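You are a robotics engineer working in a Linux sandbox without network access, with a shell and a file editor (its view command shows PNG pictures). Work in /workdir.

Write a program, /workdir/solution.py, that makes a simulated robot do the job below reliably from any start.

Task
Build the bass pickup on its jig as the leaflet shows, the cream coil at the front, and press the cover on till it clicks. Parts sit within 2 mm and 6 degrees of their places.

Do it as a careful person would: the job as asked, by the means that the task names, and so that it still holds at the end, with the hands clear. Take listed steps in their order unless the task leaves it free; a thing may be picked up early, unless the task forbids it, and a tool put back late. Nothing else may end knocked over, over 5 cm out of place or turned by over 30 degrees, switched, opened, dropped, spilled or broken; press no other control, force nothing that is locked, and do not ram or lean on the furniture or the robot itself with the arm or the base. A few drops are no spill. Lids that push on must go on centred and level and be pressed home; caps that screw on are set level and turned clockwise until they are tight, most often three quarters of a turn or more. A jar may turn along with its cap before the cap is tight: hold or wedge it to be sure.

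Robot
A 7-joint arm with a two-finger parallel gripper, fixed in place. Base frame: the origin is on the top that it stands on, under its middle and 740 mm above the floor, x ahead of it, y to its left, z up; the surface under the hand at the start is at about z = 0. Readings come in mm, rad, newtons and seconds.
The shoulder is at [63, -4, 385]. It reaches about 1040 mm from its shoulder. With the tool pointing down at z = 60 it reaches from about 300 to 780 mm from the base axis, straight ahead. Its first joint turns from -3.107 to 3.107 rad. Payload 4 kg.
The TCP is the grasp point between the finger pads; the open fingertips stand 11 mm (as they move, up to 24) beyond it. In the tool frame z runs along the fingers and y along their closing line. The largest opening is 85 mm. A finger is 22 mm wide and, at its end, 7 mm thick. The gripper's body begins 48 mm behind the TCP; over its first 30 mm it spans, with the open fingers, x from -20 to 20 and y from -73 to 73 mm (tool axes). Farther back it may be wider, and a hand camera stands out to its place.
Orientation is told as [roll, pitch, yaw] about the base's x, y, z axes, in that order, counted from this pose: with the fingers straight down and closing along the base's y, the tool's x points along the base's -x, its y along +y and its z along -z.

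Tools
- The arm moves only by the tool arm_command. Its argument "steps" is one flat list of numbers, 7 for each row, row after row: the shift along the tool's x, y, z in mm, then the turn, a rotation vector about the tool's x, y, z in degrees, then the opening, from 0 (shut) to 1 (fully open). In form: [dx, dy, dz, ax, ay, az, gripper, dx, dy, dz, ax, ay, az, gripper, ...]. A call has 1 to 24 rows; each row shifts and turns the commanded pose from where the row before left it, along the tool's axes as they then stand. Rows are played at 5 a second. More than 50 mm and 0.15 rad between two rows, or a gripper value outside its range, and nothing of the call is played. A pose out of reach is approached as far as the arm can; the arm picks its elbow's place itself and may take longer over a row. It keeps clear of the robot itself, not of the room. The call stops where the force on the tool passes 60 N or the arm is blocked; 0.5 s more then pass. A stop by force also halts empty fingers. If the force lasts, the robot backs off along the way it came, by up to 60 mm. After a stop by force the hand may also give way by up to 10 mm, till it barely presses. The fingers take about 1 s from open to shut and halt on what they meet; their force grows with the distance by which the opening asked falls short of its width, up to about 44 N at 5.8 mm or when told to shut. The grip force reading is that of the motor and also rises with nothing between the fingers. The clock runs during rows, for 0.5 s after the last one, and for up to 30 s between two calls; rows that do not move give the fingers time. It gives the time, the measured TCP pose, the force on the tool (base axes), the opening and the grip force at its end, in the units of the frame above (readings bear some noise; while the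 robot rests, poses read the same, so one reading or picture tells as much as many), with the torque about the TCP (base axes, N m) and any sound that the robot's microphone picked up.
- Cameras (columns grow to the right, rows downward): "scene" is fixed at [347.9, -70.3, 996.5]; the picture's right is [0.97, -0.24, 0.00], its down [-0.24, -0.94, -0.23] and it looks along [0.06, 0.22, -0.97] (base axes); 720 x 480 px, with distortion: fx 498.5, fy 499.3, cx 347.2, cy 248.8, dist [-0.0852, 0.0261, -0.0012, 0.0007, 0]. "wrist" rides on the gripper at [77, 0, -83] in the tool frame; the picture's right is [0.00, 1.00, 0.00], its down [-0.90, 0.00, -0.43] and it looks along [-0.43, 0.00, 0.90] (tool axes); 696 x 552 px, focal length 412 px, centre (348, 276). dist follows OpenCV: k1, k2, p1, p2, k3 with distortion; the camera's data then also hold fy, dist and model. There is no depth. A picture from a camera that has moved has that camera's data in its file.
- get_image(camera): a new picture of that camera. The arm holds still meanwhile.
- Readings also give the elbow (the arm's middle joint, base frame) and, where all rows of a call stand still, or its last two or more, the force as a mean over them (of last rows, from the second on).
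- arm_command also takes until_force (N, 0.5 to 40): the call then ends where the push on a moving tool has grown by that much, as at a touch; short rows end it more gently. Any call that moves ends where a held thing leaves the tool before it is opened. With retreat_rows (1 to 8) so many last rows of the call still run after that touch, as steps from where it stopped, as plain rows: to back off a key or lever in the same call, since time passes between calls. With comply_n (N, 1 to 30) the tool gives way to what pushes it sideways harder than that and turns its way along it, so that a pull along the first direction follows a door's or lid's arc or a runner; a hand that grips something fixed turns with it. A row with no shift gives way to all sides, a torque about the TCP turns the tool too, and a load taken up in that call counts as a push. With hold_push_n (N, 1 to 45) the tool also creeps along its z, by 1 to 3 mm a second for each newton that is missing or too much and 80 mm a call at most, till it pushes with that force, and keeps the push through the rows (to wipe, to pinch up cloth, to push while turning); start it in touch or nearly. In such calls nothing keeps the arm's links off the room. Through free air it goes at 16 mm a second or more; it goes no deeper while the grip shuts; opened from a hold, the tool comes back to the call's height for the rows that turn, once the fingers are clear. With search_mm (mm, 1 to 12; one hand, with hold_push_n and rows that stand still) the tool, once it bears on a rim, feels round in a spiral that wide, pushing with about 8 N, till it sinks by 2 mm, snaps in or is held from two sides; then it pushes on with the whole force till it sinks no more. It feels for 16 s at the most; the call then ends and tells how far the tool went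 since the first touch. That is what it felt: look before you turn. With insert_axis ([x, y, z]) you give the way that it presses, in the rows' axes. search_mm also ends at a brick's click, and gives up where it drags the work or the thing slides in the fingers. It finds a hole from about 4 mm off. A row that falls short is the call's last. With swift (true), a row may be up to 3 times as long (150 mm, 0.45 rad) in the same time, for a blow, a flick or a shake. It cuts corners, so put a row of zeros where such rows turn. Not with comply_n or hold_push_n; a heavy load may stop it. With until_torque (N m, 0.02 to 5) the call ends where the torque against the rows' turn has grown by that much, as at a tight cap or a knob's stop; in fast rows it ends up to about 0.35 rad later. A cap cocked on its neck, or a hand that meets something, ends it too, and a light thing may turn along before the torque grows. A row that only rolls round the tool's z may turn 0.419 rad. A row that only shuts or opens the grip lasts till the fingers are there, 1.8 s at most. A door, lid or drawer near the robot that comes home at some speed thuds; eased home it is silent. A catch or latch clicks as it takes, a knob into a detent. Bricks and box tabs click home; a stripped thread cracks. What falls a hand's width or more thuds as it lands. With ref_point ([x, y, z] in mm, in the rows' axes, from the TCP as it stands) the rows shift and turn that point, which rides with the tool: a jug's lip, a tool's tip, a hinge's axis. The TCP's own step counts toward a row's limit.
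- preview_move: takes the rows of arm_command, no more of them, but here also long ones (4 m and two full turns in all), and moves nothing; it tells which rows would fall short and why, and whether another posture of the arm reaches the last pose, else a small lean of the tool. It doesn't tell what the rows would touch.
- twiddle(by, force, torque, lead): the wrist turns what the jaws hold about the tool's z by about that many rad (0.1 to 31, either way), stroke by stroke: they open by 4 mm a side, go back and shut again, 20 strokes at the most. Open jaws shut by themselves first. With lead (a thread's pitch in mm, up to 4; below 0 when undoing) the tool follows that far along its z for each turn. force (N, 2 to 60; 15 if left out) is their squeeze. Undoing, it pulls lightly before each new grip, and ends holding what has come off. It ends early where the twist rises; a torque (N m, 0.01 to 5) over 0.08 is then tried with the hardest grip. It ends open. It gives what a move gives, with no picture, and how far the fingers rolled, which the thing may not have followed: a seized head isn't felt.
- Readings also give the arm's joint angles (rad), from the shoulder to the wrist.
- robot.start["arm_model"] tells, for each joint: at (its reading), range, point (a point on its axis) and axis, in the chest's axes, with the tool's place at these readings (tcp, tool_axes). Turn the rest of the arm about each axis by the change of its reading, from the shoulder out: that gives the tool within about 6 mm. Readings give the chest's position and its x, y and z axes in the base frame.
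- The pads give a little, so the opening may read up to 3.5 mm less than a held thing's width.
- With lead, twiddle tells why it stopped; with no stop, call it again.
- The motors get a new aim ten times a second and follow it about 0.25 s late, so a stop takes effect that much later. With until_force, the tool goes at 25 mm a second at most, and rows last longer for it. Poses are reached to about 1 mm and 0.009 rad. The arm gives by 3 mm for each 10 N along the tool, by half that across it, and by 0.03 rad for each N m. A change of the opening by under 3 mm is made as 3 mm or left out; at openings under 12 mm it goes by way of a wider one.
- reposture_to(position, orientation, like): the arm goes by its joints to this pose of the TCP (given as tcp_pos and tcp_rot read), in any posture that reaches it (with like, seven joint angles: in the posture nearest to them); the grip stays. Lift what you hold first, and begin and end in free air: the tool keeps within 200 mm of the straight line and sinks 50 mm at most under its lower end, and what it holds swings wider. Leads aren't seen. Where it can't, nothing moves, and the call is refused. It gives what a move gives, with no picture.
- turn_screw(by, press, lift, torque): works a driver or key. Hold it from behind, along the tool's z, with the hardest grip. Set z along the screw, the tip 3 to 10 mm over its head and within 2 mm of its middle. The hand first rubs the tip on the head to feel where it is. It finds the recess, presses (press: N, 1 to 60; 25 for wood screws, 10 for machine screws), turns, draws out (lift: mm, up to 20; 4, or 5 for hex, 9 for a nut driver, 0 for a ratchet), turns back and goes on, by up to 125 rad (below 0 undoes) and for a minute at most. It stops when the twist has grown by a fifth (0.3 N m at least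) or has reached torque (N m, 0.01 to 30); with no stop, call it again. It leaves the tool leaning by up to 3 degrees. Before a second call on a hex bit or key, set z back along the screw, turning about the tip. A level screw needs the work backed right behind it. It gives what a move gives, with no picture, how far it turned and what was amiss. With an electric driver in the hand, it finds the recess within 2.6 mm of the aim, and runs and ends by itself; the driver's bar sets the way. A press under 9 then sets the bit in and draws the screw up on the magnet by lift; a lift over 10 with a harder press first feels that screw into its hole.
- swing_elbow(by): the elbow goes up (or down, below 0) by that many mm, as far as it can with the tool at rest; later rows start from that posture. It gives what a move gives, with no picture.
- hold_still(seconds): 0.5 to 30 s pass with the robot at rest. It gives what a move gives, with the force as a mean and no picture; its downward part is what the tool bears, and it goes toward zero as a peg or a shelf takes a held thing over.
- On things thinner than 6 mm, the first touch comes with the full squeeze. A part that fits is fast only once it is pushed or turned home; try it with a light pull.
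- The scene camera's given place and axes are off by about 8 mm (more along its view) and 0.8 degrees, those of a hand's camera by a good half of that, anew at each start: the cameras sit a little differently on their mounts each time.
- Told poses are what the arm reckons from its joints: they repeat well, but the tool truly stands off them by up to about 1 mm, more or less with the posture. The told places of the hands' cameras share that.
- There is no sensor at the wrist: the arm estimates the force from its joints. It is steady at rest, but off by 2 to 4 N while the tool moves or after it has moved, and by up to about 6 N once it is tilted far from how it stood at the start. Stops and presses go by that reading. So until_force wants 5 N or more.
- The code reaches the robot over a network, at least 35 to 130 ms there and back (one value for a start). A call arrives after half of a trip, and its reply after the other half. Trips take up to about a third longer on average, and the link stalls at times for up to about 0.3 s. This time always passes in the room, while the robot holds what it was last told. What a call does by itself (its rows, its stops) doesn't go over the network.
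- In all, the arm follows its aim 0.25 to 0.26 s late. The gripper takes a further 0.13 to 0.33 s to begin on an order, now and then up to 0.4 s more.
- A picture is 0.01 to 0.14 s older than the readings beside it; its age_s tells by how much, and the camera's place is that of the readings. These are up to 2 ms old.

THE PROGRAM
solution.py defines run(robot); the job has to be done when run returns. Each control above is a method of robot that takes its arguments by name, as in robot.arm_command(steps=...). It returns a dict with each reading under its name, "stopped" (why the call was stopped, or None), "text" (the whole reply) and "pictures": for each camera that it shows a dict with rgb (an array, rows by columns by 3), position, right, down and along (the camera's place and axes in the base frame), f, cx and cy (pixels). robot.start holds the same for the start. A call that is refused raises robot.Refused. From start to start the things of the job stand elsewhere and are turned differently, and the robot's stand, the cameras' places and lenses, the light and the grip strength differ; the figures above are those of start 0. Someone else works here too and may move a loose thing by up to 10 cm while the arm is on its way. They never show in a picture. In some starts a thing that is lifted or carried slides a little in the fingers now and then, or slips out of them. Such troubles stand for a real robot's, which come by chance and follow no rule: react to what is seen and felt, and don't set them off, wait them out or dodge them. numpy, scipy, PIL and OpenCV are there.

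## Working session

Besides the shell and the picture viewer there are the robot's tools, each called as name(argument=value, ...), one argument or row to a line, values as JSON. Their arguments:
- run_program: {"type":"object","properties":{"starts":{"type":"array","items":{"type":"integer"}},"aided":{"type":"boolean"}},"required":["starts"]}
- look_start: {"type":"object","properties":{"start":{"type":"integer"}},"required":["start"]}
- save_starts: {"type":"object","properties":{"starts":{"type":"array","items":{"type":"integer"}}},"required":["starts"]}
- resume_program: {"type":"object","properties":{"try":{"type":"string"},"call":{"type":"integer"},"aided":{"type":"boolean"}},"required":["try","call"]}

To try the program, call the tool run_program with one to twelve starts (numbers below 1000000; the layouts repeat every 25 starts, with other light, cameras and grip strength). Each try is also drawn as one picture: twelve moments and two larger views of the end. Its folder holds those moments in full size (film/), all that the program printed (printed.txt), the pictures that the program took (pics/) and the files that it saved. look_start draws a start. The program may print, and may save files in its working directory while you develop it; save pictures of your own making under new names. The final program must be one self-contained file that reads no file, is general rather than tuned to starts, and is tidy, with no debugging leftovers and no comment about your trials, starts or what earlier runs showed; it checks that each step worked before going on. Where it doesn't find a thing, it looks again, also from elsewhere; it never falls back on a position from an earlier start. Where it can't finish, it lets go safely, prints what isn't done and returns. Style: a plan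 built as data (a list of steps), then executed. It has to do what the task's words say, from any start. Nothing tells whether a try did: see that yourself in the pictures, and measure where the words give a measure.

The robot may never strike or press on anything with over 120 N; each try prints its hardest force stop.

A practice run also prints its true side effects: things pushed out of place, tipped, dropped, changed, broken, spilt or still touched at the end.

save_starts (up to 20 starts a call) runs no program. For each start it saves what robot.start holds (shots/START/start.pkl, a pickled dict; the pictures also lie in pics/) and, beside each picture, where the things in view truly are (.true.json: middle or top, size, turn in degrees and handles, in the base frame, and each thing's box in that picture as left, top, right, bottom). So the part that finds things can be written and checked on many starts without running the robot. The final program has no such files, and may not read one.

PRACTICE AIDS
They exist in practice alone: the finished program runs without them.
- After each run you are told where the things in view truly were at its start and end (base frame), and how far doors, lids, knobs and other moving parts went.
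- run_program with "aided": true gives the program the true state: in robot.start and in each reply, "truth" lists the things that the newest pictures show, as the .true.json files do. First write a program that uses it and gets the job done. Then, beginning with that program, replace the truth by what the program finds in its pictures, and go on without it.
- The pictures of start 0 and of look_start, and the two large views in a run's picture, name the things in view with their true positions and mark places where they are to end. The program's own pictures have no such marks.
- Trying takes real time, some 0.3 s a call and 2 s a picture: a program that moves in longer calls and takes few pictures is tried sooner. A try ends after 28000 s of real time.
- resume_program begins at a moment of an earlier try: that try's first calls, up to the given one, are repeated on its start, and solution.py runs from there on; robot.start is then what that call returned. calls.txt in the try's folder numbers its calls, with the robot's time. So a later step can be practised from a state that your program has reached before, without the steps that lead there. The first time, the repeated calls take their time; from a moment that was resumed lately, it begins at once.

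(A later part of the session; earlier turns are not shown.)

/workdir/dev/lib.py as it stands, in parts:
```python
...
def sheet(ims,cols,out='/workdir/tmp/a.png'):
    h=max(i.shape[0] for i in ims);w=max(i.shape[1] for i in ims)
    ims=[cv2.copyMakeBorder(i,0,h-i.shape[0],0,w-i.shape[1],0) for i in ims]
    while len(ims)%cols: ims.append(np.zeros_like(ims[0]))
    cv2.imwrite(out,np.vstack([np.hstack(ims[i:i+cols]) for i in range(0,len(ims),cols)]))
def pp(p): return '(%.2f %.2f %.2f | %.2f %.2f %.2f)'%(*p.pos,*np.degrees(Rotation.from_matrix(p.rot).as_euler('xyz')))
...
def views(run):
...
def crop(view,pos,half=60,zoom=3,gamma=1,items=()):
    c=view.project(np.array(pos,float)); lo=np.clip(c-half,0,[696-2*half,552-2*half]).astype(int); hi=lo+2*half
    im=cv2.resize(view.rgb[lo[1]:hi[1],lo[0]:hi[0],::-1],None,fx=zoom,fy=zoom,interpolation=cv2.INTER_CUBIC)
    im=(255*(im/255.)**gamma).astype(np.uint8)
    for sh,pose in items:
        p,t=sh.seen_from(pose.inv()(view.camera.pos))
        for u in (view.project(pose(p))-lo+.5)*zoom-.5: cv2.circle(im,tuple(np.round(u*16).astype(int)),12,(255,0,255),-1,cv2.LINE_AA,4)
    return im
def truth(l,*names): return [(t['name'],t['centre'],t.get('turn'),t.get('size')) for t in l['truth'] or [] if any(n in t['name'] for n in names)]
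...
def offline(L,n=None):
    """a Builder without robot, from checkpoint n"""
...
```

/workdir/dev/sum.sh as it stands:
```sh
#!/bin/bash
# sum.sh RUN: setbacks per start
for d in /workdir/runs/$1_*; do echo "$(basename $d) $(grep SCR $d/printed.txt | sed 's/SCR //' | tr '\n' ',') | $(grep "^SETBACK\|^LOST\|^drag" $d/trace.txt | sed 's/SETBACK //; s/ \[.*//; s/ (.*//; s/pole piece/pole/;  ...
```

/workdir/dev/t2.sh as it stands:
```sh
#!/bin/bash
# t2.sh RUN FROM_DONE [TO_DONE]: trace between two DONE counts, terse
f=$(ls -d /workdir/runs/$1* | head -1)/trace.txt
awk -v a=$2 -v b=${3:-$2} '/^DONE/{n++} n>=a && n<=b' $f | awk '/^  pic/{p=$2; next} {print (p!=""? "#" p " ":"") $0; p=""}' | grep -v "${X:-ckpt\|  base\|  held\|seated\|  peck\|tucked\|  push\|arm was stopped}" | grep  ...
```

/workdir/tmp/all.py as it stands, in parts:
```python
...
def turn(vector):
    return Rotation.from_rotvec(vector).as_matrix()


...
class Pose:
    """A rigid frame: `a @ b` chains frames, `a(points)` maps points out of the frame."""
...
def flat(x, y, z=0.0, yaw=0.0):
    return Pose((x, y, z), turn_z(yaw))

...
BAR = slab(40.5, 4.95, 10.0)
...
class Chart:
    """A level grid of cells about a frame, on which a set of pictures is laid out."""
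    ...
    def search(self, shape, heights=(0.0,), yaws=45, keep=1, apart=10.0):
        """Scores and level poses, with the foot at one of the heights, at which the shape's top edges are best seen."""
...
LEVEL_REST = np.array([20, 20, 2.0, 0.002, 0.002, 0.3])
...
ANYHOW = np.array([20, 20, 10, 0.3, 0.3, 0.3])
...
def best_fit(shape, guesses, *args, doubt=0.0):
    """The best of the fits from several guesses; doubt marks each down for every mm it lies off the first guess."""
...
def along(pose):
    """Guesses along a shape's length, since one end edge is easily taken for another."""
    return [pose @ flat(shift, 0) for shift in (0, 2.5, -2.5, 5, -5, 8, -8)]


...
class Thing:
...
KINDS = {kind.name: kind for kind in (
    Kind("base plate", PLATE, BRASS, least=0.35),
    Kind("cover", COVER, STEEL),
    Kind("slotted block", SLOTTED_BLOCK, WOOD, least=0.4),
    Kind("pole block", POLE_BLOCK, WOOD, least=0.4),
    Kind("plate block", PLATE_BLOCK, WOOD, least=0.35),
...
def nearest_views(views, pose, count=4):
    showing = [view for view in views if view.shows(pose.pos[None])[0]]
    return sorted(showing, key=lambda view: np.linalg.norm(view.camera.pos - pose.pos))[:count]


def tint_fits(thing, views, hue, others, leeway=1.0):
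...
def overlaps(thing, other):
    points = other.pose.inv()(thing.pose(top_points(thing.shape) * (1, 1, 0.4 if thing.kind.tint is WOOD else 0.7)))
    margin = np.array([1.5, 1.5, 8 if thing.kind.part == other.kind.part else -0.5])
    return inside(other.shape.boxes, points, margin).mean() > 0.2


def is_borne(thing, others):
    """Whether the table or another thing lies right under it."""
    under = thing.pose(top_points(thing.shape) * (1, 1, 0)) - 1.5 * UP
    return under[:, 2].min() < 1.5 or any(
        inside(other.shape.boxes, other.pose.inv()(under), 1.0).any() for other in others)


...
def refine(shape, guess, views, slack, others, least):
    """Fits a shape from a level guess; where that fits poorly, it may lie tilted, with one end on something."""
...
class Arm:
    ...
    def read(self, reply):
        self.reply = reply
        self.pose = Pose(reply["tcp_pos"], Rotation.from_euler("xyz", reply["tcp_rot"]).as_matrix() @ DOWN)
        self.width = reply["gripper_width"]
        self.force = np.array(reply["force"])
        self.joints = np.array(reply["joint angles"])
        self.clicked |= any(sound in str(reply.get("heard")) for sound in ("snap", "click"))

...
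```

run_program(
  starts=[256,257,258,259,260,261,262,263,264,265],
  aided=true,
)

```text
start 256: the program ran to its end; ended at 714 s after 353 calls; force stops 0; side effects: none; picture: runs/059_start256/film.png
truly, at the start (base frame, mm): pickup base plate middle [548.0, -458.0, 26.0], turned 176.0 degrees; ceramic bar middle [477.0, -351.0, 5.0], turned 7.0 degrees; maple spacer middle [519.0, -120.0, 14.0], turned -42.0 degrees; cream coil middle [863.0, -378.0, 6.0], turned 114.0 degrees; maple spacer middle [564.0, -69.0, 14.0], turned -42.0 degrees; black coil middle [645.0, -198.0, 6.0], turned -37.0 degrees; pole piece middle [728.0, -204.0, 12.0], turned -154.0 degrees; pole piece middle [439.0, -314.0, 12.0], turned 138.0 degrees; pole piece middle [817.0, -289.0, 12.0], turned 105.0 degrees; pole piece middle [497.0, -277.0, 12.0], turned -173.0 degrees; pole piece middle [465.0, -120.0, 12.0], turned 163.0 degrees; pole piece middle [641.0, -140.0, 12.0], turned 35.0 degrees; pole piece middle [682.0, -357.0, 12.0], turned 111.0 degrees; pole piece middle [701.0, -256.0, 12.0], turned 31.0 degrees; pickup cover middle [746.0, -401.0, 12.0], turned -43.0 degrees; slotted block middle [542.0, -95.0, 6.0], turned -42.0 degrees
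truly, at the end (base frame, mm): pickup base plate middle [601.0, -276.0, 36.0], turned -45.0 degrees; ceramic bar middle [601.0, -277.0, 34.0], turned -45.0 degrees; cream coil middle [593.0, -284.0, 45.0], turned 135.0 degrees; maple spacer middle [616.0, -262.0, 34.0], turned -45.0 degrees; black coil middle [609.0, -268.0, 45.0], turned -45.0 degrees; pole piece middle [613.0, -305.0, 41.0], turned -145.0 degrees; pole piece middle [589.0, -248.0, 41.0], turned 170.0 degrees; pole piece middle [616.0, -275.0, 41.0], turned 105.0 degrees; pole piece middle [629.0, -288.0, 41.0], turned -125.0 degrees; pole piece middle [602.0, -261.0, 41.0], turned 124.0 degrees; pole piece middle [600.0, -291.0, 41.0], turned 31.0 degrees; pole piece middle [586.0, -278.0, 41.0], turned 138.0 degrees; pole piece middle [573.0, -264.0, 41.0], turned -12.0 degrees; pickup cover middle [601.0, -276.0, 41.0], turned -45.0 degrees; pole block middle [455.0, -173.0, 8.0], turned -45.0 degrees; plate block middle [584.0, -461.0, 8.0], turned -12.0 degrees
SCR plate on coil
SCR pole on board
SCR pole in cover
pre calls 91
The pickup is built.

start 257: the program ran to its end; ended at 799 s after 386 calls; force stops 0; side effects: none; picture: runs/059_start257/film.png
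truly, at the start (base frame, mm): pickup base plate middle [481.0, 100.0, 10.0], turned -145.0 degrees; ceramic bar middle [249.0, 107.0, 5.0], turned 101.0 degrees; maple spacer middle [148.0, 286.0, 14.0], turned 0.0 degrees; cream coil middle [484.0, 394.0, 6.0], turned 0.0 degrees; maple spacer middle [148.0, 354.0, 14.0], turned 0.0 degrees; black coil middle [393.0, 343.0, 6.0], turned -111.0 degrees; pole piece middle [378.0, 156.0, 12.0], turned 157.0 degrees; pole piece middle [325.0, 293.0, 12.0], turned -98.0 degrees; pole piece middle [184.0, 111.0, 12.0], turned -122.0 degrees; pole piece middle [276.0, 381.0, 12.0], turned -31.0 degrees; pole piece middle [200.0, -6.0, 12.0], turned 146.0 degrees; pole piece middle [203.0, 387.0, 12.0], turned 54.0 degrees; pole piece middle [259.0, 328.0, 12.0], turned -104.0 degrees; pole piece middle [310.0, 392.0, 12.0], turned -63.0 degrees; pickup cover middle [512.0, 309.0, 12.0], turned 10.0 degrees; plate block middle [495.0, 180.0, 8.0], turned 0.0 degrees
truly, at the end (base frame, mm): pickup base plate middle [320.0, 230.0, 36.0], turned 0.0 degrees; ceramic bar middle [321.0, 229.0, 34.0], turned 0.0 degrees; cream coil middle [321.0, 218.0, 45.0], turned 0.0 degrees; black coil middle [320.0, 242.0, 45.0], turned 179.0 degrees; pole piece middle [292.0, 218.0, 41.0], turned 147.0 degrees; pole piece middle [292.0, 242.0, 41.0], turned -36.0 degrees; pole piece middle [311.0, 242.0, 41.0], turned -128.0 degrees; pole piece middle [330.0, 218.0, 41.0], turned -65.0 degrees; pole piece middle [349.0, 242.0, 41.0], turned 169.0 degrees; pole piece middle [330.0, 242.0, 41.0], turned 19.0 degrees; pole piece middle [311.0, 218.0, 41.0], turned -145.0 degrees; pole piece middle [349.0, 218.0, 41.0], turned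 -99.0 degrees; pickup cover middle [320.0, 230.0, 41.0], turned 0.0 degrees; pole block middle [144.0, 200.0, 8.0], turned 0.0 degrees; plate block middle [495.0, 180.0, 8.0], turned 0.0 degrees; slotted block middle [148.0, 320.0, 6.0], turned 0.0 degrees
SCR bar on board
SCR plate on coil
SCR pole on coil
pre calls 88
The pickup is built.

start 258: the program ran to its end; ended at 764 s after 369 calls; force stops 0; side effects: none; picture: runs/059_start258/film.png
truly, at the start (base frame, mm): pickup base plate middle [683.0, -529.0, 18.0], turned 38.0 degrees; ceramic bar middle [593.0, -161.0, 5.0], turned 44.0 degrees; maple spacer middle [513.0, -88.0, 14.0], turned -57.0 degrees; cream coil middle [762.0, -272.0, 6.0], turned -70.0 degrees; maple spacer middle [570.0, -51.0, 14.0], turned -57.0 degrees; black coil middle [693.0, -208.0, 6.0], turned 78.0 degrees; pole piece middle [628.0, -174.0, 12.0], turned 3.0 degrees; pole piece middle [619.0, -411.0, 12.0], turned 159.0 degrees; pole piece middle [684.0, -132.0, 12.0], turned -118.0 degrees; pole piece middle [459.0, -310.0, 12.0], turned -61.0 degrees; pole piece middle [510.0, -407.0, 12.0], turned -45.0 degrees; pole piece middle [450.0, -351.0, 12.0], turned -85.0 degrees; pole piece middle [330.0, -308.0, 12.0], turned -46.0 degrees; pole piece middle [430.0, -291.0, 12.0], turned -7.0 degrees; pickup cover middle [757.0, -387.0, 12.0], turned -43.0 degrees
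truly, at the end (base frame, mm): pickup base plate middle [601.0, -276.0, 36.0], turned -45.0 degrees; ceramic bar middle [601.0, -276.0, 34.0], turned -45.0 degrees; cream coil middle [593.0, -284.0, 45.0], turned -45.0 degrees; black coil middle [610.0, -268.0, 45.0], turned 135.0 degrees; pole piece middle [573.0, -264.0, 41.0], turned 20.0 degrees; pole piece middle [613.0, -304.0, 41.0], turned -159.0 degrees; pole piece middle [600.0, -291.0, 41.0], turned -111.0 degrees; pole piece middle [586.0, -278.0, 41.0], turned -32.0 degrees; pole piece middle [629.0, -288.0, 41.0], turned 175.0 degrees; pole piece middle [590.0, -248.0, 41.0], turned -56.0 degrees; pole piece middle [616.0, -275.0, 41.0], turned 1.0 degrees; pole piece middle [603.0, -261.0, 41.0], turned 18.0 degrees; pickup cover middle [601.0, -276.0, 41.0], turned -45.0 degrees; pole block middle [455.0, -173.0, 8.0], turned -45.0 degrees; slotted block middle [542.0, -70.0, 6.0], turned -57.0 degrees; leaflet middle [851.0, -102.0, 133.0], turned -41.0 degrees
SCR pole on bar
SCR pole in block
SCR plate on slotted
pre calls 81
The pickup is built.

start 259: the program ran to its end; ended at 811 s after 397 calls; force stops 0; side effects: none; picture: runs/059_start259/film.png
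truly, at the start (base frame, mm): pickup base plate middle [359.0, 99.0, 10.0], turned 180.0 degrees; ceramic bar middle [317.0, 51.0, 5.0], turned 7.0 degrees; maple spacer middle [134.0, 290.0, 14.0], turned 1.0 degrees; cream coil middle [450.0, 337.0, 6.0], turned -13.0 degrees; maple spacer middle [132.0, 358.0, 14.0], turned 1.0 degrees; black coil middle [364.0, 347.0, 6.0], turned -75.0 degrees; pole piece middle [284.0, 397.0, 12.0], turned 38.0 degrees; pole piece middle [152.0, 325.0, 21.0], turned 65.0 degrees; pole piece middle [302.0, 366.0, 12.0], turned -47.0 degrees; pole piece middle [438.0, 232.0, 12.0], turned 142.0 degrees; pole piece middle [466.0, 385.0, 12.0], turned -102.0 degrees; pole piece middle [138.0, 264.0, 12.0], turned -81.0 degrees; pole piece middle [460.0, 335.0, 12.0], turned -42.0 degrees; pole piece middle [215.0, 327.0, 12.0], turned -135.0 degrees; pickup cover middle [527.0, 241.0, 12.0], turned 0.0 degrees; plate block middle [495.0, 180.0, 8.0], turned 0.0 degrees
truly, at the end (base frame, mm): pickup base plate middle [320.0, 230.0, 36.0], turned 0.0 degrees; ceramic bar middle [321.0, 230.0, 34.0], turned 0.0 degrees; maple spacer middle [320.0, 209.0, 34.0], turned 0.0 degrees; cream coil middle [320.0, 219.0, 45.0], turned 0.0 degrees; black coil middle [321.0, 242.0, 45.0], turned 180.0 degrees; pole piece middle [349.0, 218.0, 41.0], turned 9.0 degrees; pole piece middle [311.0, 242.0, 41.0], turned 14.0 degrees; pole piece middle [311.0, 218.0, 41.0], turned -66.0 degrees; pole piece middle [292.0, 218.0, 41.0], turned 146.0 degrees; pole piece middle [330.0, 242.0, 41.0], turned -123.0 degrees; pole piece middle [292.0, 242.0, 41.0], turned -113.0 degrees; pole piece middle [349.0, 242.0, 41.0], turned -55.0 degrees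; pole piece middle [330.0, 218.0, 41.0], turned -159.0 degrees; pickup cover middle [320.0, 230.0, 41.0], turned 0.0 degrees; pole block middle [144.0, 200.0, 8.0], turned 0.0 degrees; plate block middle [495.0, 180.0, 8.0], turned 0.0 degrees
SCR pole in cover
  not placed
SCR plate on slotted
  setback
SCR bar on board
pre calls 96
The pickup is built.

start 260: the program ran to its end; ended at 722 s after 349 calls; force stops 0; side effects: none; picture: runs/059_start260/film.png
truly, at the start (base frame, mm): pickup base plate middle [537.0, -445.0, 10.0], turned 74.0 degrees; ceramic bar middle [553.0, -65.0, 14.0], turned -31.0 degrees; maple spacer middle [535.0, -94.0, 14.0], turned -31.0 degrees; cream coil middle [805.0, -240.0, 6.0], turned -28.0 degrees; maple spacer middle [570.0, -36.0, 14.0], turned -31.0 degrees; black coil middle [669.0, -165.0, 6.0], turned -29.0 degrees; pole piece middle [501.0, -325.0, 12.0], turned -175.0 degrees; pole piece middle [380.0, -256.0, 12.0], turned 174.0 degrees; pole piece middle [448.0, -365.0, 12.0], turned -143.0 degrees; pole piece middle [728.0, -240.0, 12.0], turned 27.0 degrees; pole piece middle [503.0, -283.0, 12.0], turned 41.0 degrees; pole piece middle [681.0, -272.0, 12.0], turned -41.0 degrees; pole piece middle [480.0, 21.0, 12.0], turned -8.0 degrees; pole piece middle [480.0, -352.0, 12.0], turned 27.0 degrees; pickup cover middle [767.0, -377.0, 12.0], turned -38.0 degrees; leaflet middle [434.0, 278.0, 133.0], turned -45.0 degrees
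truly, at the end (base frame, mm): pickup base plate middle [601.0, -276.0, 36.0], turned 135.0 degrees; ceramic bar middle [601.0, -277.0, 34.0], turned -45.0 degrees; cream coil middle [592.0, -284.0, 45.0], turned -45.0 degrees; black coil middle [609.0, -268.0, 45.0], turned -45.0 degrees; pole piece middle [586.0, -278.0, 41.0], turned -143.0 degrees; pole piece middle [602.0, -261.0, 41.0], turned -165.0 degrees; pole piece middle [589.0, -248.0, 41.0], turned -117.0 degrees; pole piece middle [599.0, -291.0, 41.0], turned 36.0 degrees; pole piece middle [573.0, -264.0, 41.0], turned -11.0 degrees; pole piece middle [616.0, -275.0, 41.0], turned -96.0 degrees; pole piece middle [630.0, -288.0, 41.0], turned -32.0 degrees; pole piece middle [613.0, -304.0, 41.0], turned 55.0 degrees; pickup cover middle [601.0, -276.0, 41.0], turned 135.0 degrees; plate block middle [629.0, -407.0, 8.0], turned -29.0 degrees; pole block middle [455.0, -173.0, 8.0], turned -45.0 degrees; slotted block middle [553.0, -66.0, 6.0], turned -31.0 degrees
SCR pole in cover
SCR pole on board
SCR bar on slotted
pre calls 89
The pickup is built.

start 261: the program ran to its end; ended at 719 s after 351 calls; force stops 0; side effects: none; picture: runs/059_start261/film.png
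truly, at the start (base frame, mm): pickup base plate middle [621.0, -529.0, 18.0], turned -117.0 degrees; ceramic bar middle [659.0, -133.0, 5.0], turned -128.0 degrees; maple spacer middle [519.0, -115.0, 14.0], turned -45.0 degrees; cream coil middle [857.0, -285.0, 6.0], turned -59.0 degrees; maple spacer middle [567.0, -66.0, 14.0], turned -45.0 degrees; black coil middle [734.0, -189.0, 6.0], turned -166.0 degrees; pole piece middle [684.0, -70.0, 12.0], turned 110.0 degrees; pole piece middle [514.0, -397.0, 12.0], turned -31.0 degrees; pole piece middle [426.0, -359.0, 12.0], turned -108.0 degrees; pole piece middle [471.0, -115.0, 12.0], turned 126.0 degrees; pole piece middle [618.0, -31.0, 12.0], turned -73.0 degrees; pole piece middle [499.0, -337.0, 12.0], turned -21.0 degrees; pole piece middle [469.0, -272.0, 12.0], turned 145.0 degrees; pole piece middle [337.0, -215.0, 12.0], turned 9.0 degrees; pickup cover middle [753.0, -430.0, 12.0], turned -48.0 degrees; thumb screw middle [323.0, -104.0, 20.0], turned -45.0 degrees
truly, at the end (base frame, mm): pickup base plate middle [601.0, -276.0, 36.0], turned -45.0 degrees; ceramic bar middle [601.0, -276.0, 34.0], turned 135.0 degrees; cream coil middle [593.0, -284.0, 45.0], turned -45.0 degrees; black coil middle [610.0, -268.0, 45.0], turned 135.0 degrees; pole piece middle [603.0, -261.0, 41.0], turned 107.0 degrees; pole piece middle [600.0, -291.0, 41.0], turned -8.0 degrees; pole piece middle [613.0, -304.0, 41.0], turned -82.0 degrees; pole piece middle [589.0, -247.0, 41.0], turned 56.0 degrees; pole piece middle [616.0, -274.0, 41.0], turned -103.0 degrees; pole piece middle [573.0, -264.0, 41.0], turned -15.0 degrees; pole piece middle [586.0, -277.0, 41.0], turned 170.0 degrees; pole piece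 middle [630.0, -288.0, 41.0], turned 39.0 degrees; pickup cover middle [601.0, -276.0, 41.0], turned -45.0 degrees; pole block middle [455.0, -173.0, 8.0], turned -45.0 degrees; slotted block middle [543.0, -91.0, 6.0], turned -45.0 degrees; plate block middle [676.0, -481.0, 8.0], turned -67.0 degrees
SCR pole on board
SCR pole on bar
SCR plate on slotted
pre calls 81
The pickup is built.

start 262: the program ran to its end; ended at 974 s after 329 calls; force stops 0; side effects: none; picture: runs/059_start262/film.png
truly, at the start (base frame, mm): pickup base plate middle [723.0, -547.0, 10.0], turned -156.0 degrees; ceramic bar middle [664.0, -138.0, 5.0], turned -29.0 degrees; maple spacer middle [505.0, -104.0, 14.0], turned -55.0 degrees; cream coil middle [817.0, -290.0, 6.0], turned -48.0 degrees; maple spacer middle [560.0, -65.0, 14.0], turned -55.0 degrees; black coil middle [700.0, -249.0, 6.0], turned -45.0 degrees; pole piece middle [613.0, -410.0, 12.0], turned -106.0 degrees; pole piece middle [488.0, -338.0, 12.0], turned -23.0 degrees; pole piece middle [453.0, -346.0, 12.0], turned -168.0 degrees; pole piece middle [561.0, -347.0, 12.0], turned 41.0 degrees; pole piece middle [651.0, -197.0, 12.0], turned 142.0 degrees; pole piece middle [516.0, -390.0, 12.0], turned 168.0 degrees; pole piece middle [558.0, -397.0, 12.0], turned -100.0 degrees; pole piece middle [602.0, -164.0, 12.0], turned -12.0 degrees; pickup cover middle [737.0, -380.0, 12.0], turned -33.0 degrees; pole block middle [455.0, -173.0, 8.0], turned -45.0 degrees
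truly, at the end (base frame, mm): pickup base plate middle [601.0, -276.0, 36.0], turned -45.0 degrees; ceramic bar middle [502.0, -25.0, 14.0], turned -86.0 degrees; maple spacer middle [505.0, -104.0, 14.0], turned -55.0 degrees; cream coil middle [488.0, -446.0, 6.0], turned -16.0 degrees; maple spacer middle [560.0, -65.0, 14.0], turned -55.0 degrees; black coil middle [700.0, -249.0, 6.0], turned -45.0 degrees; pole piece middle [613.0, -410.0, 12.0], turned -106.0 degrees; pole piece middle [488.0, -338.0, 12.0], turned -23.0 degrees; pole piece middle [453.0, -346.0, 12.0], turned -168.0 degrees; pole piece middle [543.0, -278.0, 24.0], turned 58.0 degrees; pole piece middle [469.0, -439.0, 16.0], turned 77.0 degrees; pole piece middle [516.0, -390.0, 12.0], turned 168.0 degrees; pole piece middle [558.0, -397.0, 12.0], turned -100.0 degrees; pole piece middle [602.0, -164.0, 12.0], turned -12.0 degrees; pickup cover middle [737.0, -380.0, 12.0], turned -33.0 degrees; pole block middle [455.0, -173.0, 8.0], turned -45.0 degrees
SCR bar on slotted
SCR pole on board
SCR pole on coil
pre calls 89
Not done: ceramic bar into the middle channel; spacer into the front channel; spacer into the back channel; cream coil onto the front posts; black coil onto the back posts; pole piece into hole 1 of the cream coil; pole piece into hole 2 of the cream coil; pole piece into hole 3 of the cream coil; pole piece into hole 4 of the cream coil; pole piece into hole 1 of the black coil; pole piece into hole 2 of the black coil; pole piece into hole 3 of the black coil; pole piece into hole 4 of the black coil; cover on till it clicks

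start 263: the program ran to its end; ended at 765 s after 373 calls; force stops 0; side effects: none; picture: runs/059_start263/film.png
truly, at the start (base frame, mm): pickup base plate middle [581.0, -469.0, 10.0], turned -89.0 degrees; ceramic bar middle [442.0, -294.0, 5.0], turned -29.0 degrees; maple spacer middle [508.0, -97.0, 14.0], turned -47.0 degrees; cream coil middle [756.0, -286.0, 6.0], turned -45.0 degrees; maple spacer middle [558.0, -50.0, 14.0], turned -47.0 degrees; black coil middle [599.0, -138.0, 6.0], turned -151.0 degrees; pole piece middle [377.0, -198.0, 12.0], turned 50.0 degrees; pole piece middle [454.0, -93.0, 12.0], turned 76.0 degrees; pole piece middle [377.0, -288.0, 12.0], turned 59.0 degrees; pole piece middle [459.0, -255.0, 12.0], turned -151.0 degrees; pole piece middle [687.0, -213.0, 12.0], turned -53.0 degrees; pole piece middle [658.0, -188.0, 12.0], turned -14.0 degrees; pole piece middle [528.0, -344.0, 12.0], turned 104.0 degrees; pole piece middle [710.0, -192.0, 12.0], turned 78.0 degrees; pickup cover middle [722.0, -387.0, 12.0], turned -59.0 degrees; slotted block middle [533.0, -73.0, 6.0], turned -47.0 degrees
truly, at the end (base frame, mm): pickup base plate middle [602.0, -276.0, 36.0], turned -45.0 degrees; ceramic bar middle [602.0, -276.0, 34.0], turned -45.0 degrees; cream coil middle [593.0, -284.0, 45.0], turned -45.0 degrees; maple spacer middle [617.0, -261.0, 34.0], turned -45.0 degrees; black coil middle [609.0, -267.0, 45.0], turned 135.0 degrees; pole piece middle [616.0, -274.0, 41.0], turned 60.0 degrees; pole piece middle [603.0, -261.0, 41.0], turned 34.0 degrees; pole piece middle [590.0, -247.0, 41.0], turned 84.0 degrees; pole piece middle [614.0, -304.0, 41.0], turned 179.0 degrees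; pole piece middle [587.0, -277.0, 41.0], turned -56.0 degrees; pole piece middle [573.0, -264.0, 41.0], turned 4.0 degrees; pole piece middle [630.0, -287.0, 41.0], turned 84.0 degrees; pole piece middle [600.0, -291.0, 41.0], turned 90.0 degrees; pickup cover middle [602.0, -276.0, 41.0], turned -45.0 degrees; pole block middle [455.0, -173.0, 8.0], turned -45.0 degrees; slotted block middle [533.0, -73.0, 6.0], turned -47.0 degrees
SCR plate on board
SCR bar on slotted
  not placed
SCR pole on coil
pre calls 90
The pickup is built.

start 264: the program ran to its end; ended at 759 s after 364 calls; force stops 0; side effects: none; picture: runs/059_start264/film.png
truly, at the start (base frame, mm): pickup base plate middle [601.0, -437.0, 10.0], turned 47.0 degrees; ceramic bar middle [506.0, -393.0, 5.0], turned -117.0 degrees; maple spacer middle [567.0, -128.0, 14.0], turned -33.0 degrees; cream coil middle [876.0, -329.0, 6.0], turned 87.0 degrees; maple spacer middle [604.0, -71.0, 14.0], turned -33.0 degrees; black coil middle [717.0, -200.0, 6.0], turned -117.0 degrees; pole piece middle [461.0, -360.0, 12.0], turned 78.0 degrees; pole piece middle [417.0, -272.0, 12.0], turned -107.0 degrees; pole piece middle [497.0, -300.0, 12.0], turned 104.0 degrees; pole piece middle [349.0, -246.0, 12.0], turned 149.0 degrees; pole piece middle [775.0, -303.0, 12.0], turned -99.0 degrees; pole piece middle [627.0, -184.0, 12.0], turned -27.0 degrees; pole piece middle [670.0, -161.0, 12.0], turned -91.0 degrees; pole piece middle [559.0, -358.0, 12.0], turned -79.0 degrees; pickup cover middle [765.0, -395.0, 12.0], turned -50.0 degrees; pole block middle [491.0, -208.0, 8.0], turned -45.0 degrees
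truly, at the end (base frame, mm): pickup base plate middle [637.0, -312.0, 36.0], turned 135.0 degrees; ceramic bar middle [636.0, -311.0, 34.0], turned -45.0 degrees; maple spacer middle [622.0, -327.0, 34.0], turned -45.0 degrees; cream coil middle [628.0, -320.0, 45.0], turned 135.0 degrees; maple spacer middle [651.0, -296.0, 34.0], turned -45.0 degrees; black coil middle [644.0, -303.0, 45.0], turned 135.0 degrees; pole piece middle [624.0, -283.0, 41.0], turned 101.0 degrees; pole piece middle [638.0, -297.0, 41.0], turned -80.0 degrees; pole piece middle [651.0, -310.0, 41.0], turned 126.0 degrees; pole piece middle [665.0, -324.0, 41.0], turned -151.0 degrees; pole piece middle [622.0, -313.0, 41.0], turned -101.0 degrees; pole piece middle [635.0, -327.0, 41.0], turned -7.0 degrees; pole piece middle [649.0, -340.0, 41.0], turned -92.0 degrees; pole piece middle [608.0, -300.0, 41.0], turned -146.0 degrees; pickup cover middle [637.0, -312.0, 41.0], turned -45.0 degrees; pole block middle [491.0, -208.0, 8.0], turned -45.0 degrees
SCR pole on board
SCR pole on bar
SCR pole in cover
pre calls 88
The pickup is built.

start 265: the program ran to its end; ended at 830 s after 399 calls; force stops 0; side effects: none; picture: runs/059_start265/film.png
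truly, at the start (base frame, mm): pickup base plate middle [477.0, -260.0, 21.0], turned 39.0 degrees; ceramic bar middle [646.0, -123.0, 5.0], turned -43.0 degrees; maple spacer middle [519.0, -109.0, 14.0], turned -41.0 degrees; cream coil middle [785.0, -277.0, 6.0], turned -55.0 degrees; maple spacer middle [564.0, -58.0, 14.0], turned -41.0 degrees; black coil middle [692.0, -222.0, 6.0], turned 130.0 degrees; pole piece middle [284.0, -285.0, 12.0], turned 159.0 degrees; pole piece middle [668.0, -258.0, 12.0], turned 98.0 degrees; pole piece middle [422.0, -340.0, 12.0], turned -7.0 degrees; pole piece middle [494.0, 35.0, 12.0], turned -127.0 degrees; pole piece middle [719.0, -506.0, 12.0], turned 127.0 degrees; pole piece middle [581.0, -379.0, 12.0], turned 78.0 degrees; pole piece middle [371.0, -306.0, 12.0], turned -42.0 degrees; pole piece middle [734.0, -199.0, 12.0], turned -64.0 degrees; pickup cover middle [760.0, -374.0, 12.0], turned -49.0 degrees; thumb screw middle [323.0, -104.0, 20.0], turned -45.0 degrees
truly, at the end (base frame, mm): pickup base plate middle [601.0, -276.0, 36.0], turned 135.0 degrees; ceramic bar middle [601.0, -276.0, 34.0], turned -45.0 degrees; maple spacer middle [586.0, -291.0, 34.0], turned -45.0 degrees; cream coil middle [592.0, -284.0, 45.0], turned -45.0 degrees; black coil middle [609.0, -268.0, 45.0], turned 135.0 degrees; pole piece middle [616.0, -275.0, 41.0], turned -158.0 degrees; pole piece middle [599.0, -291.0, 41.0], turned 111.0 degrees; pole piece middle [613.0, -305.0, 41.0], turned 21.0 degrees; pole piece middle [629.0, -288.0, 41.0], turned -137.0 degrees; pole piece middle [603.0, -261.0, 41.0], turned 102.0 degrees; pole piece middle [572.0, -264.0, 41.0], turned 108.0 degrees; pole piece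 middle [589.0, -248.0, 41.0], turned -24.0 degrees; pole piece middle [586.0, -278.0, 41.0], turned -102.0 degrees; pickup cover middle [601.0, -276.0, 41.0], turned -45.0 degrees; pole block middle [455.0, -172.0, 8.0], turned -45.0 degrees; plate block middle [689.0, -435.0, 8.0], turned -45.0 degrees
SCR bar on board
SCR plate on coil
SCR pole in cover
  not placed
pre calls 90
The pickup is built.
```

```bash
cd /workdir; dev/sum.sh 059; grep -v "seat pose" tmp/mc1.txt; S="pole\|spacer\|tray\|coil\|cover\|plate" dev/t2.sh 059_start262 0 1 | head -30; grep "take\|aside" runs/059_start262/pre.txt | cut -c1-100
```

```text
059_start256 plate on coil,pole on board,pole in cover, | 
059_start257 bar on board,plate on coil,pole on coil, | 
059_start258 pole on bar,pole in block,plate on slotted, | arm was stopped on its way;LOST pole;
059_start259 pole in cover,plate on slotted,bar on board, | arm was stopped on its way;LOST black coil;a coil stood on its edge;
059_start260 pole in cover,pole on board,bar on slotted, | base plate is not where it was;
059_start261 pole on board,pole on bar,plate on slotted, | 
059_start262 bar on slotted,pole on board,pole on coil, | 3 bar is not where it was;2 fingers missed bar;no way to grasp bar;drag bar;no way to grasp bar;drag bar;no way to grasp bar;drag bar;no way to grasp bar;drag bar;no way to grasp bar;drag bar;no way to grasp bar;drag bar;no way to grasp bar;drag bar;no way to grasp bar;drag bar;no way to grasp bar;
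059_start263 plate on board,bar on slotted,pole on coil, | lying pole is not where it was;
059_start264 pole on board,pole on bar,pole in cover, | 
059_start265 bar on board,plate on coil,pole in cover, | bar does not go in;
22 ok (-620, -90) {'SETBACK no way to grasp the cream coil': 2, 'drag cream coil': 1} 56s
37 ok (-620, -45) {'SETBACK no way to grasp the cream coil': 2, 'drag cream coil': 1} 17s
38 FAIL (-720, -45) {'SETBACK no free way for the arm': 14} 26s
74 ok (-670, -45) {'SETBACK no way to grasp the cream coil': 2, 'drag cream coil': 1} 22s
116 FAIL (-720, -45) {'SETBACK no free place on the table': 14} 171s
121 FAIL (-720, -45) {'SETBACK no free way for the arm': 14} 23s
123 ok (-620, -45) {'SETBACK no way to grasp the black coil': 2, 'drag black coil': 1} 37s
ok 125 fail 3
#0 find jig (602.8 -274.9 0.1 | 0 0 134.6) 0.8784046212682182 (0 -2.5 5.8 | 0.4 0 0)
#19 jig (600.1 -275.1 -0.7 | 0 0 -44.9) 0.8034461943043848 mount (0 -3.4 6.5 | 0.3 0.2 -0.1) leaflet (55.3 182.2 0.7 | 0
 press [ 0 -0.2 1.08] [-1.2 -1.5 4.9]
 press [ 0 -0.2 1.08] [-2.8 -0.8 8.3]
felt 0.2840054504691991 -0.49945366871960284
 again (600.1 -275.1 -0.5 | 0 0 -44.9) 0.8018779068024021
leaflet (97.4 180.0 0.5 | 0 0 -1.0)
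 stock slotted block 0.7 (531.7 -84.4 0 | 0 0 125.0)
 stock bar 0.4 (654.6 -340.0 -0.4 | 0 0 44.9)
 stock lying pole 0.5 (468.9 -438.7 11.8 | 0 0 -11.5)
 shut (0 0.7 1.0 | 0 0 0.1) 2.4 33.9
aside (359.7 -317.7 -0.5 | 0 0 -76.6)
 down [ 0.4 -0.1 0.67] [-1.4 -1.6 2.2]
 shut (-0.8 0.1 0.8 | 0 0 0) 81.5 39.5
#25 again bar []
!! the bar is not where it was
#29 stock slotted block 0.7 (531.7 -84.4 0 | 0 0 125.0)
 stock lying pole 0.5 (468.9 -438.7 11.8 | 0 0 -11.5)
 stock bar 0.4 (662.5 -332.6 0 | 0 0 44.9)
#30 again bar []
!! the bar is not where it was
#34 stock slotted block 0.7 (531.7 -84.4 0 | 0 0 125.0)
 stock lying pole 0.5 (468.9 -438.7 11.8 | 0 0 -11.5)
 stock bar 0.4 (658.8 -336.4 0.4 | 0 0 44.8)
#35 again bar []
!! the bar is not where it was
#39 stock slotted block 0.7 (531.7 -84.4 0 | 0 0 125.0)
 stock lying pole 0.5 (468.9 -438.7 11.8 | 0 0 -11.5)
 stock bar 0.4 (655.7 -339.3 0 | 0 0 44.8)
#40 again bar []
take bar tool (662.96 -137.92 28.69 | 0.00 0.00 150.92) held (0.00 0.00 28.79 | 180.00 0.00 -0.00) 1
take pole piece tool (559.73 -346.15 36.75 | 0.00 0.00 150.00) held (0.00 0.00 37.49 | 180.00 0.00 1
take cream coil tool (804.23 -275.99 27.70 | 0.00 16.00 132.26) held (10.16 0.00 32.42 | 180.00 16.0
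aside (487.20 -444.88 -0.30 | 0.00 0.00 163.84)
take pole piece tool (649.85 -196.03 36.28 | 0.00 0.00 160.00) held (0.00 0.00 37.49 | 180.00 0.00 1
```

```bash
cd /workdir; cat dev/vis1.py; cat > tmp/v1.py <<'E'
exec(open('/workdir/dev/lib.py').read())
V,L=views('059_start262')
c=np.array([502,-25,10.])
vs=nearest_views(V[:40],flat(*c),3)
sheet([crop(v,c,90,2,0.8) for v in vs],3)
E
python tmp/v1.py
```

```text
# ---------------------------------------------------------------- searching pictures

LEVEL = 3.0


class Chart:
    """A level grid of cells about a frame, on which a set of pictures is laid out."""

    def __init__(self, views, frame, half_x, half_y, cell):
        self.frame, self.cell = frame, cell
        x, y = np.meshgrid(np.arange(-half_x, half_x, cell), np.arange(-half_y, half_y, cell))
        self.ground = frame(np.dstack([x, y, 0 * x]))
        self.size = x.shape
        self.padded = [cv2.getOptimalDFTSize(n + int(90 / cell)) for n in self.size]
        self.views = views
        self.spectra = {}

    def blend(self, z, layer_of):
        """The mean of a layer made from each picture as it would lie at height z; steep views count most."""
        total, weights = 0.0, np.full(self.size, 1e-3, np.float32)
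        points = (self.ground + (0, 0, z)).astype(np.float32)
        for view in self.views:
            uv = view.project(points).astype(np.float32)
            seen = cv2.erode(cv2.remap(view.clear, uv, None, cv2.INTER_NEAREST), None) > 0
            if seen.any():
                weight = seen * np.clip(unit(view.camera.pos - points)[..., 2] - 0.35, 0, 1) ** 2
                total = total + weight * layer_of(sample(view.image, uv), seen)
                weights += weight
        return total / weights

    @staticmethod
    def edge_layer(image, seen):
        """Edges as complex numbers of twice their direction, near 1 in size where they are clear."""
        gx, gy = cv2.Sobel(image, -1, 1, 0), cv2.Sobel(image, -1, 0, 1)
        xx, yy, xy = (np.einsum("ijk,ijk->ij", a, b) for a, b in ((gx, gx), (gy, gy), (gx, gy)))
        return (yy - xx - 2j * xy) / (xx + yy + 12 * np.median((xx + yy)[seen]) + 1)

    def spectrum(self, level):
        if level not in self.spectra:
            field = np.zeros(self.size) + self.blend(level * LEVEL, self.edge_layer)
            self.spectra[level] = fft.fft2(field.astype(np.complex64), self.padded)
        return self.spectra[level]

    def search(self, shape, heights=(0.0,), yaws=45, keep=1, apart=10.0):
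        """Scores and level poses, with the foot at one of the heights, at which the shape's top edges are best seen."""
        edges = shape.outline
        levels = np.round(edges[:, 2] / LEVEL).astype(int)
        best, best_yaw, best_z = np.zeros((3,) + self.size)
        for yaw in np.arange(yaws) * math.pi / yaws:
            place = (edges[:, 0] + 1j * edges[:, 1]) * np.exp(1j * yaw) / self.cell
            cells = np.round([place.imag, place.real]).astype(int)
            doubled = ((edges[:, 3] + 1j * edges[:, 4]) * np.exp(1j * yaw)) ** 2 / len(edges)
            patterns = {}
            for level in set(levels):
                pattern = np.zeros(self.padded, np.complex64)
                np.add.at(pattern, tuple(cells[:, levels == level]), doubled[levels == level])
                patterns[level] = fft.fft2(pattern).conj()
            for z in heights:
                product = sum(self.spectrum(level + round(z / LEVEL)) * pattern for level, pattern in patterns.items())
                score = fft.ifft2(product).real[:self.size[0], :self.size[1]]
                better = score > best
                best[better], best_yaw[better], best_z[better] = score[better], yaw, z
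        peaks = np.argwhere((best == ndimage.maximum_filter(best, int(2 * apart / self.cell) | 1)) & (best > 0.05))
        return [(best[cell], flat(*self.ground[cell][:2], best_z[cell], self.frame.yaw + best_yaw[cell]))
                for cell in sorted(map(tuple, peaks), key=lambda cell: -best[cell])[:keep]]
```

View /workdir/tmp/a.png

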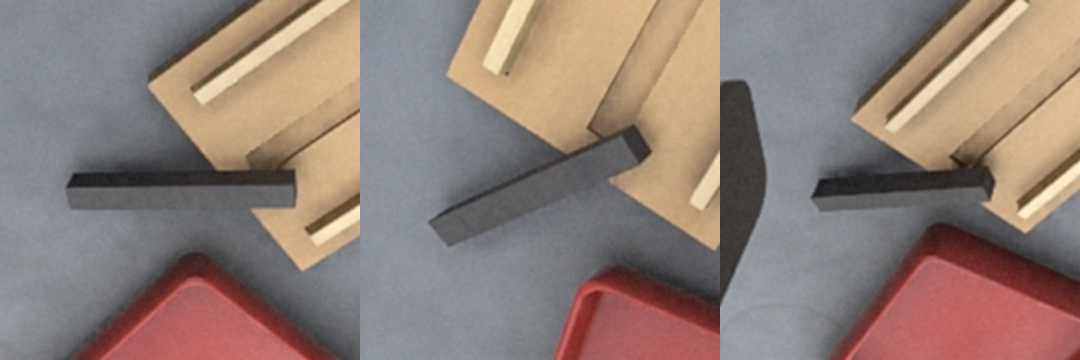

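```bash
cd /workdir; cat > tmp/v3.py <<'E'
exec(open('/workdir/dev/lib.py').read())
V,L=views('059_start262'); b,step,s=offline(L); bench=b.bench
wide=V[8:20]; c=np.array([502,-25,0.])
chart=Chart(wide,flat(*c[:2],0,bench.jig.yaw),100,100,1.5)
others=[t for t in bench.things if t.kind.name!='bar']
kind=KINDS['bar']
for score,g in chart.search(BAR,kind.heights,45,8,6.0):
    vs=nearest_views(wide,g)
    print('%.2f'%score,pp(g),tint_fits(Thing(kind,g),vs,bench.hue,others),any(overlaps(Thing(kind,g),o) for o in others),end=' ')
    p,a=refine(BAR,g,vs,LEVEL_REST,others,kind.least); print('%.2f'%a,pp(p),is_borne(Thing(kind,p),others))
    for pitch in (.14,-.14,.25,-.25):
        p,a=best_fit(BAR,along(g@Pose(rot=turn([0,pitch,0]))),vs,ANYHOW,others); 
        if a>.4: print('      ',pitch,'%.2f'%a,pp(p))
print(truth(L[10],'bar'),truth(L[9],'bar'))
E
python tmp/v3.py
```

```text
0.67 (505.95 -102.43 9.00 | 0.00 0.00 123.05) False True 0.69 (505.94 -102.60 9.05 | 0.00 0.00 124.93) True
       0.14 0.45 (505.54 -103.31 12.66 | 3.52 8.66 124.74)
       -0.14 0.70 (509.21 -105.64 8.97 | -5.38 -0.17 124.93)
       0.25 0.45 (505.53 -103.29 12.66 | 3.30 8.61 124.65)
       -0.25 0.45 (505.48 -103.71 11.63 | 4.58 -10.74 125.46)
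0.59 (561.07 -53.59 9.00 | 0.00 0.00 127.05) False False 0.62 (558.96 -51.05 1.58 | -1.44 -0.28 125.05) True
       0.14 0.59 (555.86 -54.41 5.93 | 25.53 2.34 124.18)
       -0.14 0.77 (558.99 -51.05 1.58 | -1.59 -0.27 125.06)
       -0.25 0.79 (558.66 -51.40 1.95 | 0.69 -0.00 124.96)
0.58 (490.04 -97.13 0.00 | 0.00 0.00 123.05) False True 0.62 (490.94 -98.10 1.25 | 0.00 0.00 125.01) True
       0.14 0.77 (490.26 -98.94 1.52 | 6.84 0.04 125.06)
       -0.14 0.78 (490.28 -98.95 1.52 | 6.82 0.00 125.07)
       0.25 0.80 (490.24 -98.96 1.52 | 7.01 0.09 125.06)
       -0.25 0.62 (492.37 -96.29 -1.78 | -12.33 -9.10 125.02)
0.54 (436.92 4.65 0.00 | 0.00 0.00 -44.95) False True 0.51 (430.08 9.35 -0.16 | 0.00 0.00 -44.63) True
       0.14 0.53 (429.13 8.34 -3.12 | -2.16 8.06 -47.93)
       -0.14 0.53 (434.85 1.07 -5.48 | -3.10 -8.44 -41.49)
       0.25 0.62 (426.92 8.68 -5.40 | -4.02 13.52 -49.35)
       -0.25 0.51 (437.56 -0.24 -2.29 | -5.18 -6.67 -42.78)
0.45 (499.52 -23.94 0.00 | 0.00 0.00 95.05) True True 0.39 (499.88 -25.16 0.59 | 0.00 0.00 93.67) True
       0.14 0.44 (500.66 -25.41 3.09 | -1.28 5.09 95.76)
       -0.14 0.40 (499.73 -25.50 1.65 | 1.25 1.28 93.75)
       0.25 0.45 (499.76 -27.97 -0.47 | 6.04 12.69 95.55)
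0.45 (444.40 -62.17 12.00 | 0.00 0.00 43.05) False False 0.45 (437.01 -69.04 10.33 | 0.00 0.00 45.16) False
       0.14 0.45 (443.08 -61.89 9.57 | 0.02 1.79 46.74)
       -0.14 0.44 (441.97 -62.70 9.65 | 3.44 -0.78 43.80)
       -0.25 0.42 (443.51 -61.08 9.81 | 4.39 -4.88 41.37)
0.38 (510.13 -26.05 9.00 | 0.00 0.00 87.05) False False 0.33 (509.97 -27.98 8.80 | 0.00 0.00 88.16) True
       0.14 0.46 (509.80 -25.30 8.76 | 1.91 11.87 94.22)
       0.25 0.46 (509.85 -25.43 8.74 | 1.55 12.15 94.35)
0.36 (533.52 -87.55 0.00 | 0.00 0.00 123.05) False True 0.00 (533.52 -87.55 0.00 | 0.00 0.00 123.05) True
       0.14 0.68 (530.65 -86.28 3.81 | 15.26 -0.67 125.02)
       -0.14 0.63 (533.25 -89.40 1.35 | 6.16 0.37 124.84)
       0.25 0.75 (531.11 -86.24 0.67 | 5.09 1.42 125.19)
       -0.25 0.63 (530.37 -85.91 2.50 | 11.38 -2.29 123.75)
[('ceramic bar', [502.0, -25.0, 14.0], None, [81.0, 10.0, 10.0])] [('ceramic bar', [502.0, -25.0, 14.0], None, [81.0, 10.0, 10.0])]
```

```bash
cd /workdir; grep -n "^def \|^class " dev/vis0.py dev/core.py | cut -c1-140; sed -n '/^def moved/,/^def /p;/^class Shape/,/def seen_from/p' dev/vis0.py; cat tmp/t_stock.py
```

```text
dev/vis0.py:5:def stroke(a, b, facing=UP, pitch=2.5, least=1):
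dev/vis0.py:13:def ring(x, y, z, radius, start=0.0, sweep=2 * math.pi, side=0, pitch=2.0):
dev/vis0.py:21:def rectangle(hx, hy, z, side=0, x=0.0, y=0.0, pitch=2.5, least=1):
dev/vis0.py:28:def oval(half, radius, z, side=0):
dev/vis0.py:34:def moved(edges, pose):
dev/vis0.py:38:def rod(x, y, radius, foot, top):
dev/vis0.py:42:class Shape:
dev/vis0.py:67:def hidden_by(boxes, points, eye):
dev/vis0.py:76:def sample(image, uv):
dev/vis0.py:80:def tint_of(rgb):
dev/vis0.py:86:def camera_of(picture):
dev/vis0.py:91:class View:
dev/core.py:20:def turn(vector):
dev/core.py:24:def turn_z(angle):
dev/core.py:28:def rotvec(matrix):
dev/core.py:32:def unit(vector):
dev/core.py:36:def wrap(angle, period=2 * math.pi):
dev/core.py:40:class Pose:
dev/core.py:74:def flat(x, y, z=0.0, yaw=0.0):
dev/core.py:79:def trace(*a):  #dbg
dev/core.py:81:def pp(p): return '(%.2f %.2f %.2f | %.2f %.2f %.2f)' % (*p.pos, *np.degrees(Rotation.from_matrix(p.rot).as_euler('xyz')))  #
dev/core.py:83:class Spy:  #dbg
dev/core.py:93:def checkpoint(b, step, tool=None):  #dbg
def moved(edges, pose):
    return np.hstack([pose(edges[:, :3]), edges[:, 3:6] @ pose.rot.T, edges[:, 6:] @ pose.rot.T])


def rod(x, y, radius, foot, top):
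class Shape:
    """Edges to look for, solid boxes, rods (two ends and a radius), and the outline from above."""

    def __init__(self, edges, boxes=(), rods=(), outline=None):
        self.edges = np.vstack(edges)
        self.boxes = np.array(boxes, float).reshape(-1, 2, 3)
        self.rods = rods
        self.reach = np.abs(self.boxes).max(initial=0.0)
        self.outline = self.edges[self.edges[:, 8] > 0.5] if outline is None else outline

    def seen_from(self, eye):
exec(open('/workdir/dev/lib.py').read())
from multiprocessing import Pool
NAMES={'pickup base plate':'base plate','ceramic bar':'bar','maple spacer':'spacer','pickup cover':'cover'}
def one(run):
    global trace
    trace=lambda *a:None
    V,L=views(os.path.basename(run)); b,step,s=offline(L)
    b.bench.loose=[]; b.bench.built=b.bench.built[:1]; b.empty_spots=[]
    lf=b.bench.leaflet; b.bench.leaflet=lf@flat((lf.inv()(b.bench.jig.pos))[0],0)
    n=next(p for p,_,_ in events(L,'jig'))+1
    b.bench.centre_leaflet(V[:n])
    t0=time.time(); b.take_stock(V[n-12:n]); dt=time.time()-t0
    tr={}
    for l in L[:n]:
        for t in l['truth']:
            nm=NAMES.get(t['name'],t['name'])
            if nm in [k.part for k in KINDS.values()] and b.bench.jig.inv()(np.array(t['centre']))[0]>-330 and not any(k[0]==nm and np.linalg.norm(np.subtract(v['centre'],t['centre']))<5 for k,v in tr.items()): tr[(nm,tuple(t['centre']))]=t
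    out=[]; left=list(b.bench.loose)
    for (nm,_),t in tr.items():
        c=np.array(t['centre']); m=[x for x in left if x.kind.part==nm and np.linalg.norm((x.pose.pos-c)[:2])<8]
        if m:
            left.remove(m[0])
            if m[0].kind.name!=nm: out.append('ok %s %.2f'%(m[0].kind.name,m[0].score))
        else: out.append('MISS %s %s'%(nm,np.round(b.bench.jig.inv()(c))))
    out+=['FALSE %s %.2f %s'%(x.kind.name,x.score,np.round(b.bench.jig.inv()(x.pose.pos))) for x in left]
    return '%s %.0fs %s'%(run[-11:],dt,out)
runs=sum([sorted(glob.glob('/workdir/runs/'+a+'*')) for a in sys.argv[1:]],[])
with Pool(2) as p:
    for r in p.imap(one,runs): print(r,flush=True)
```

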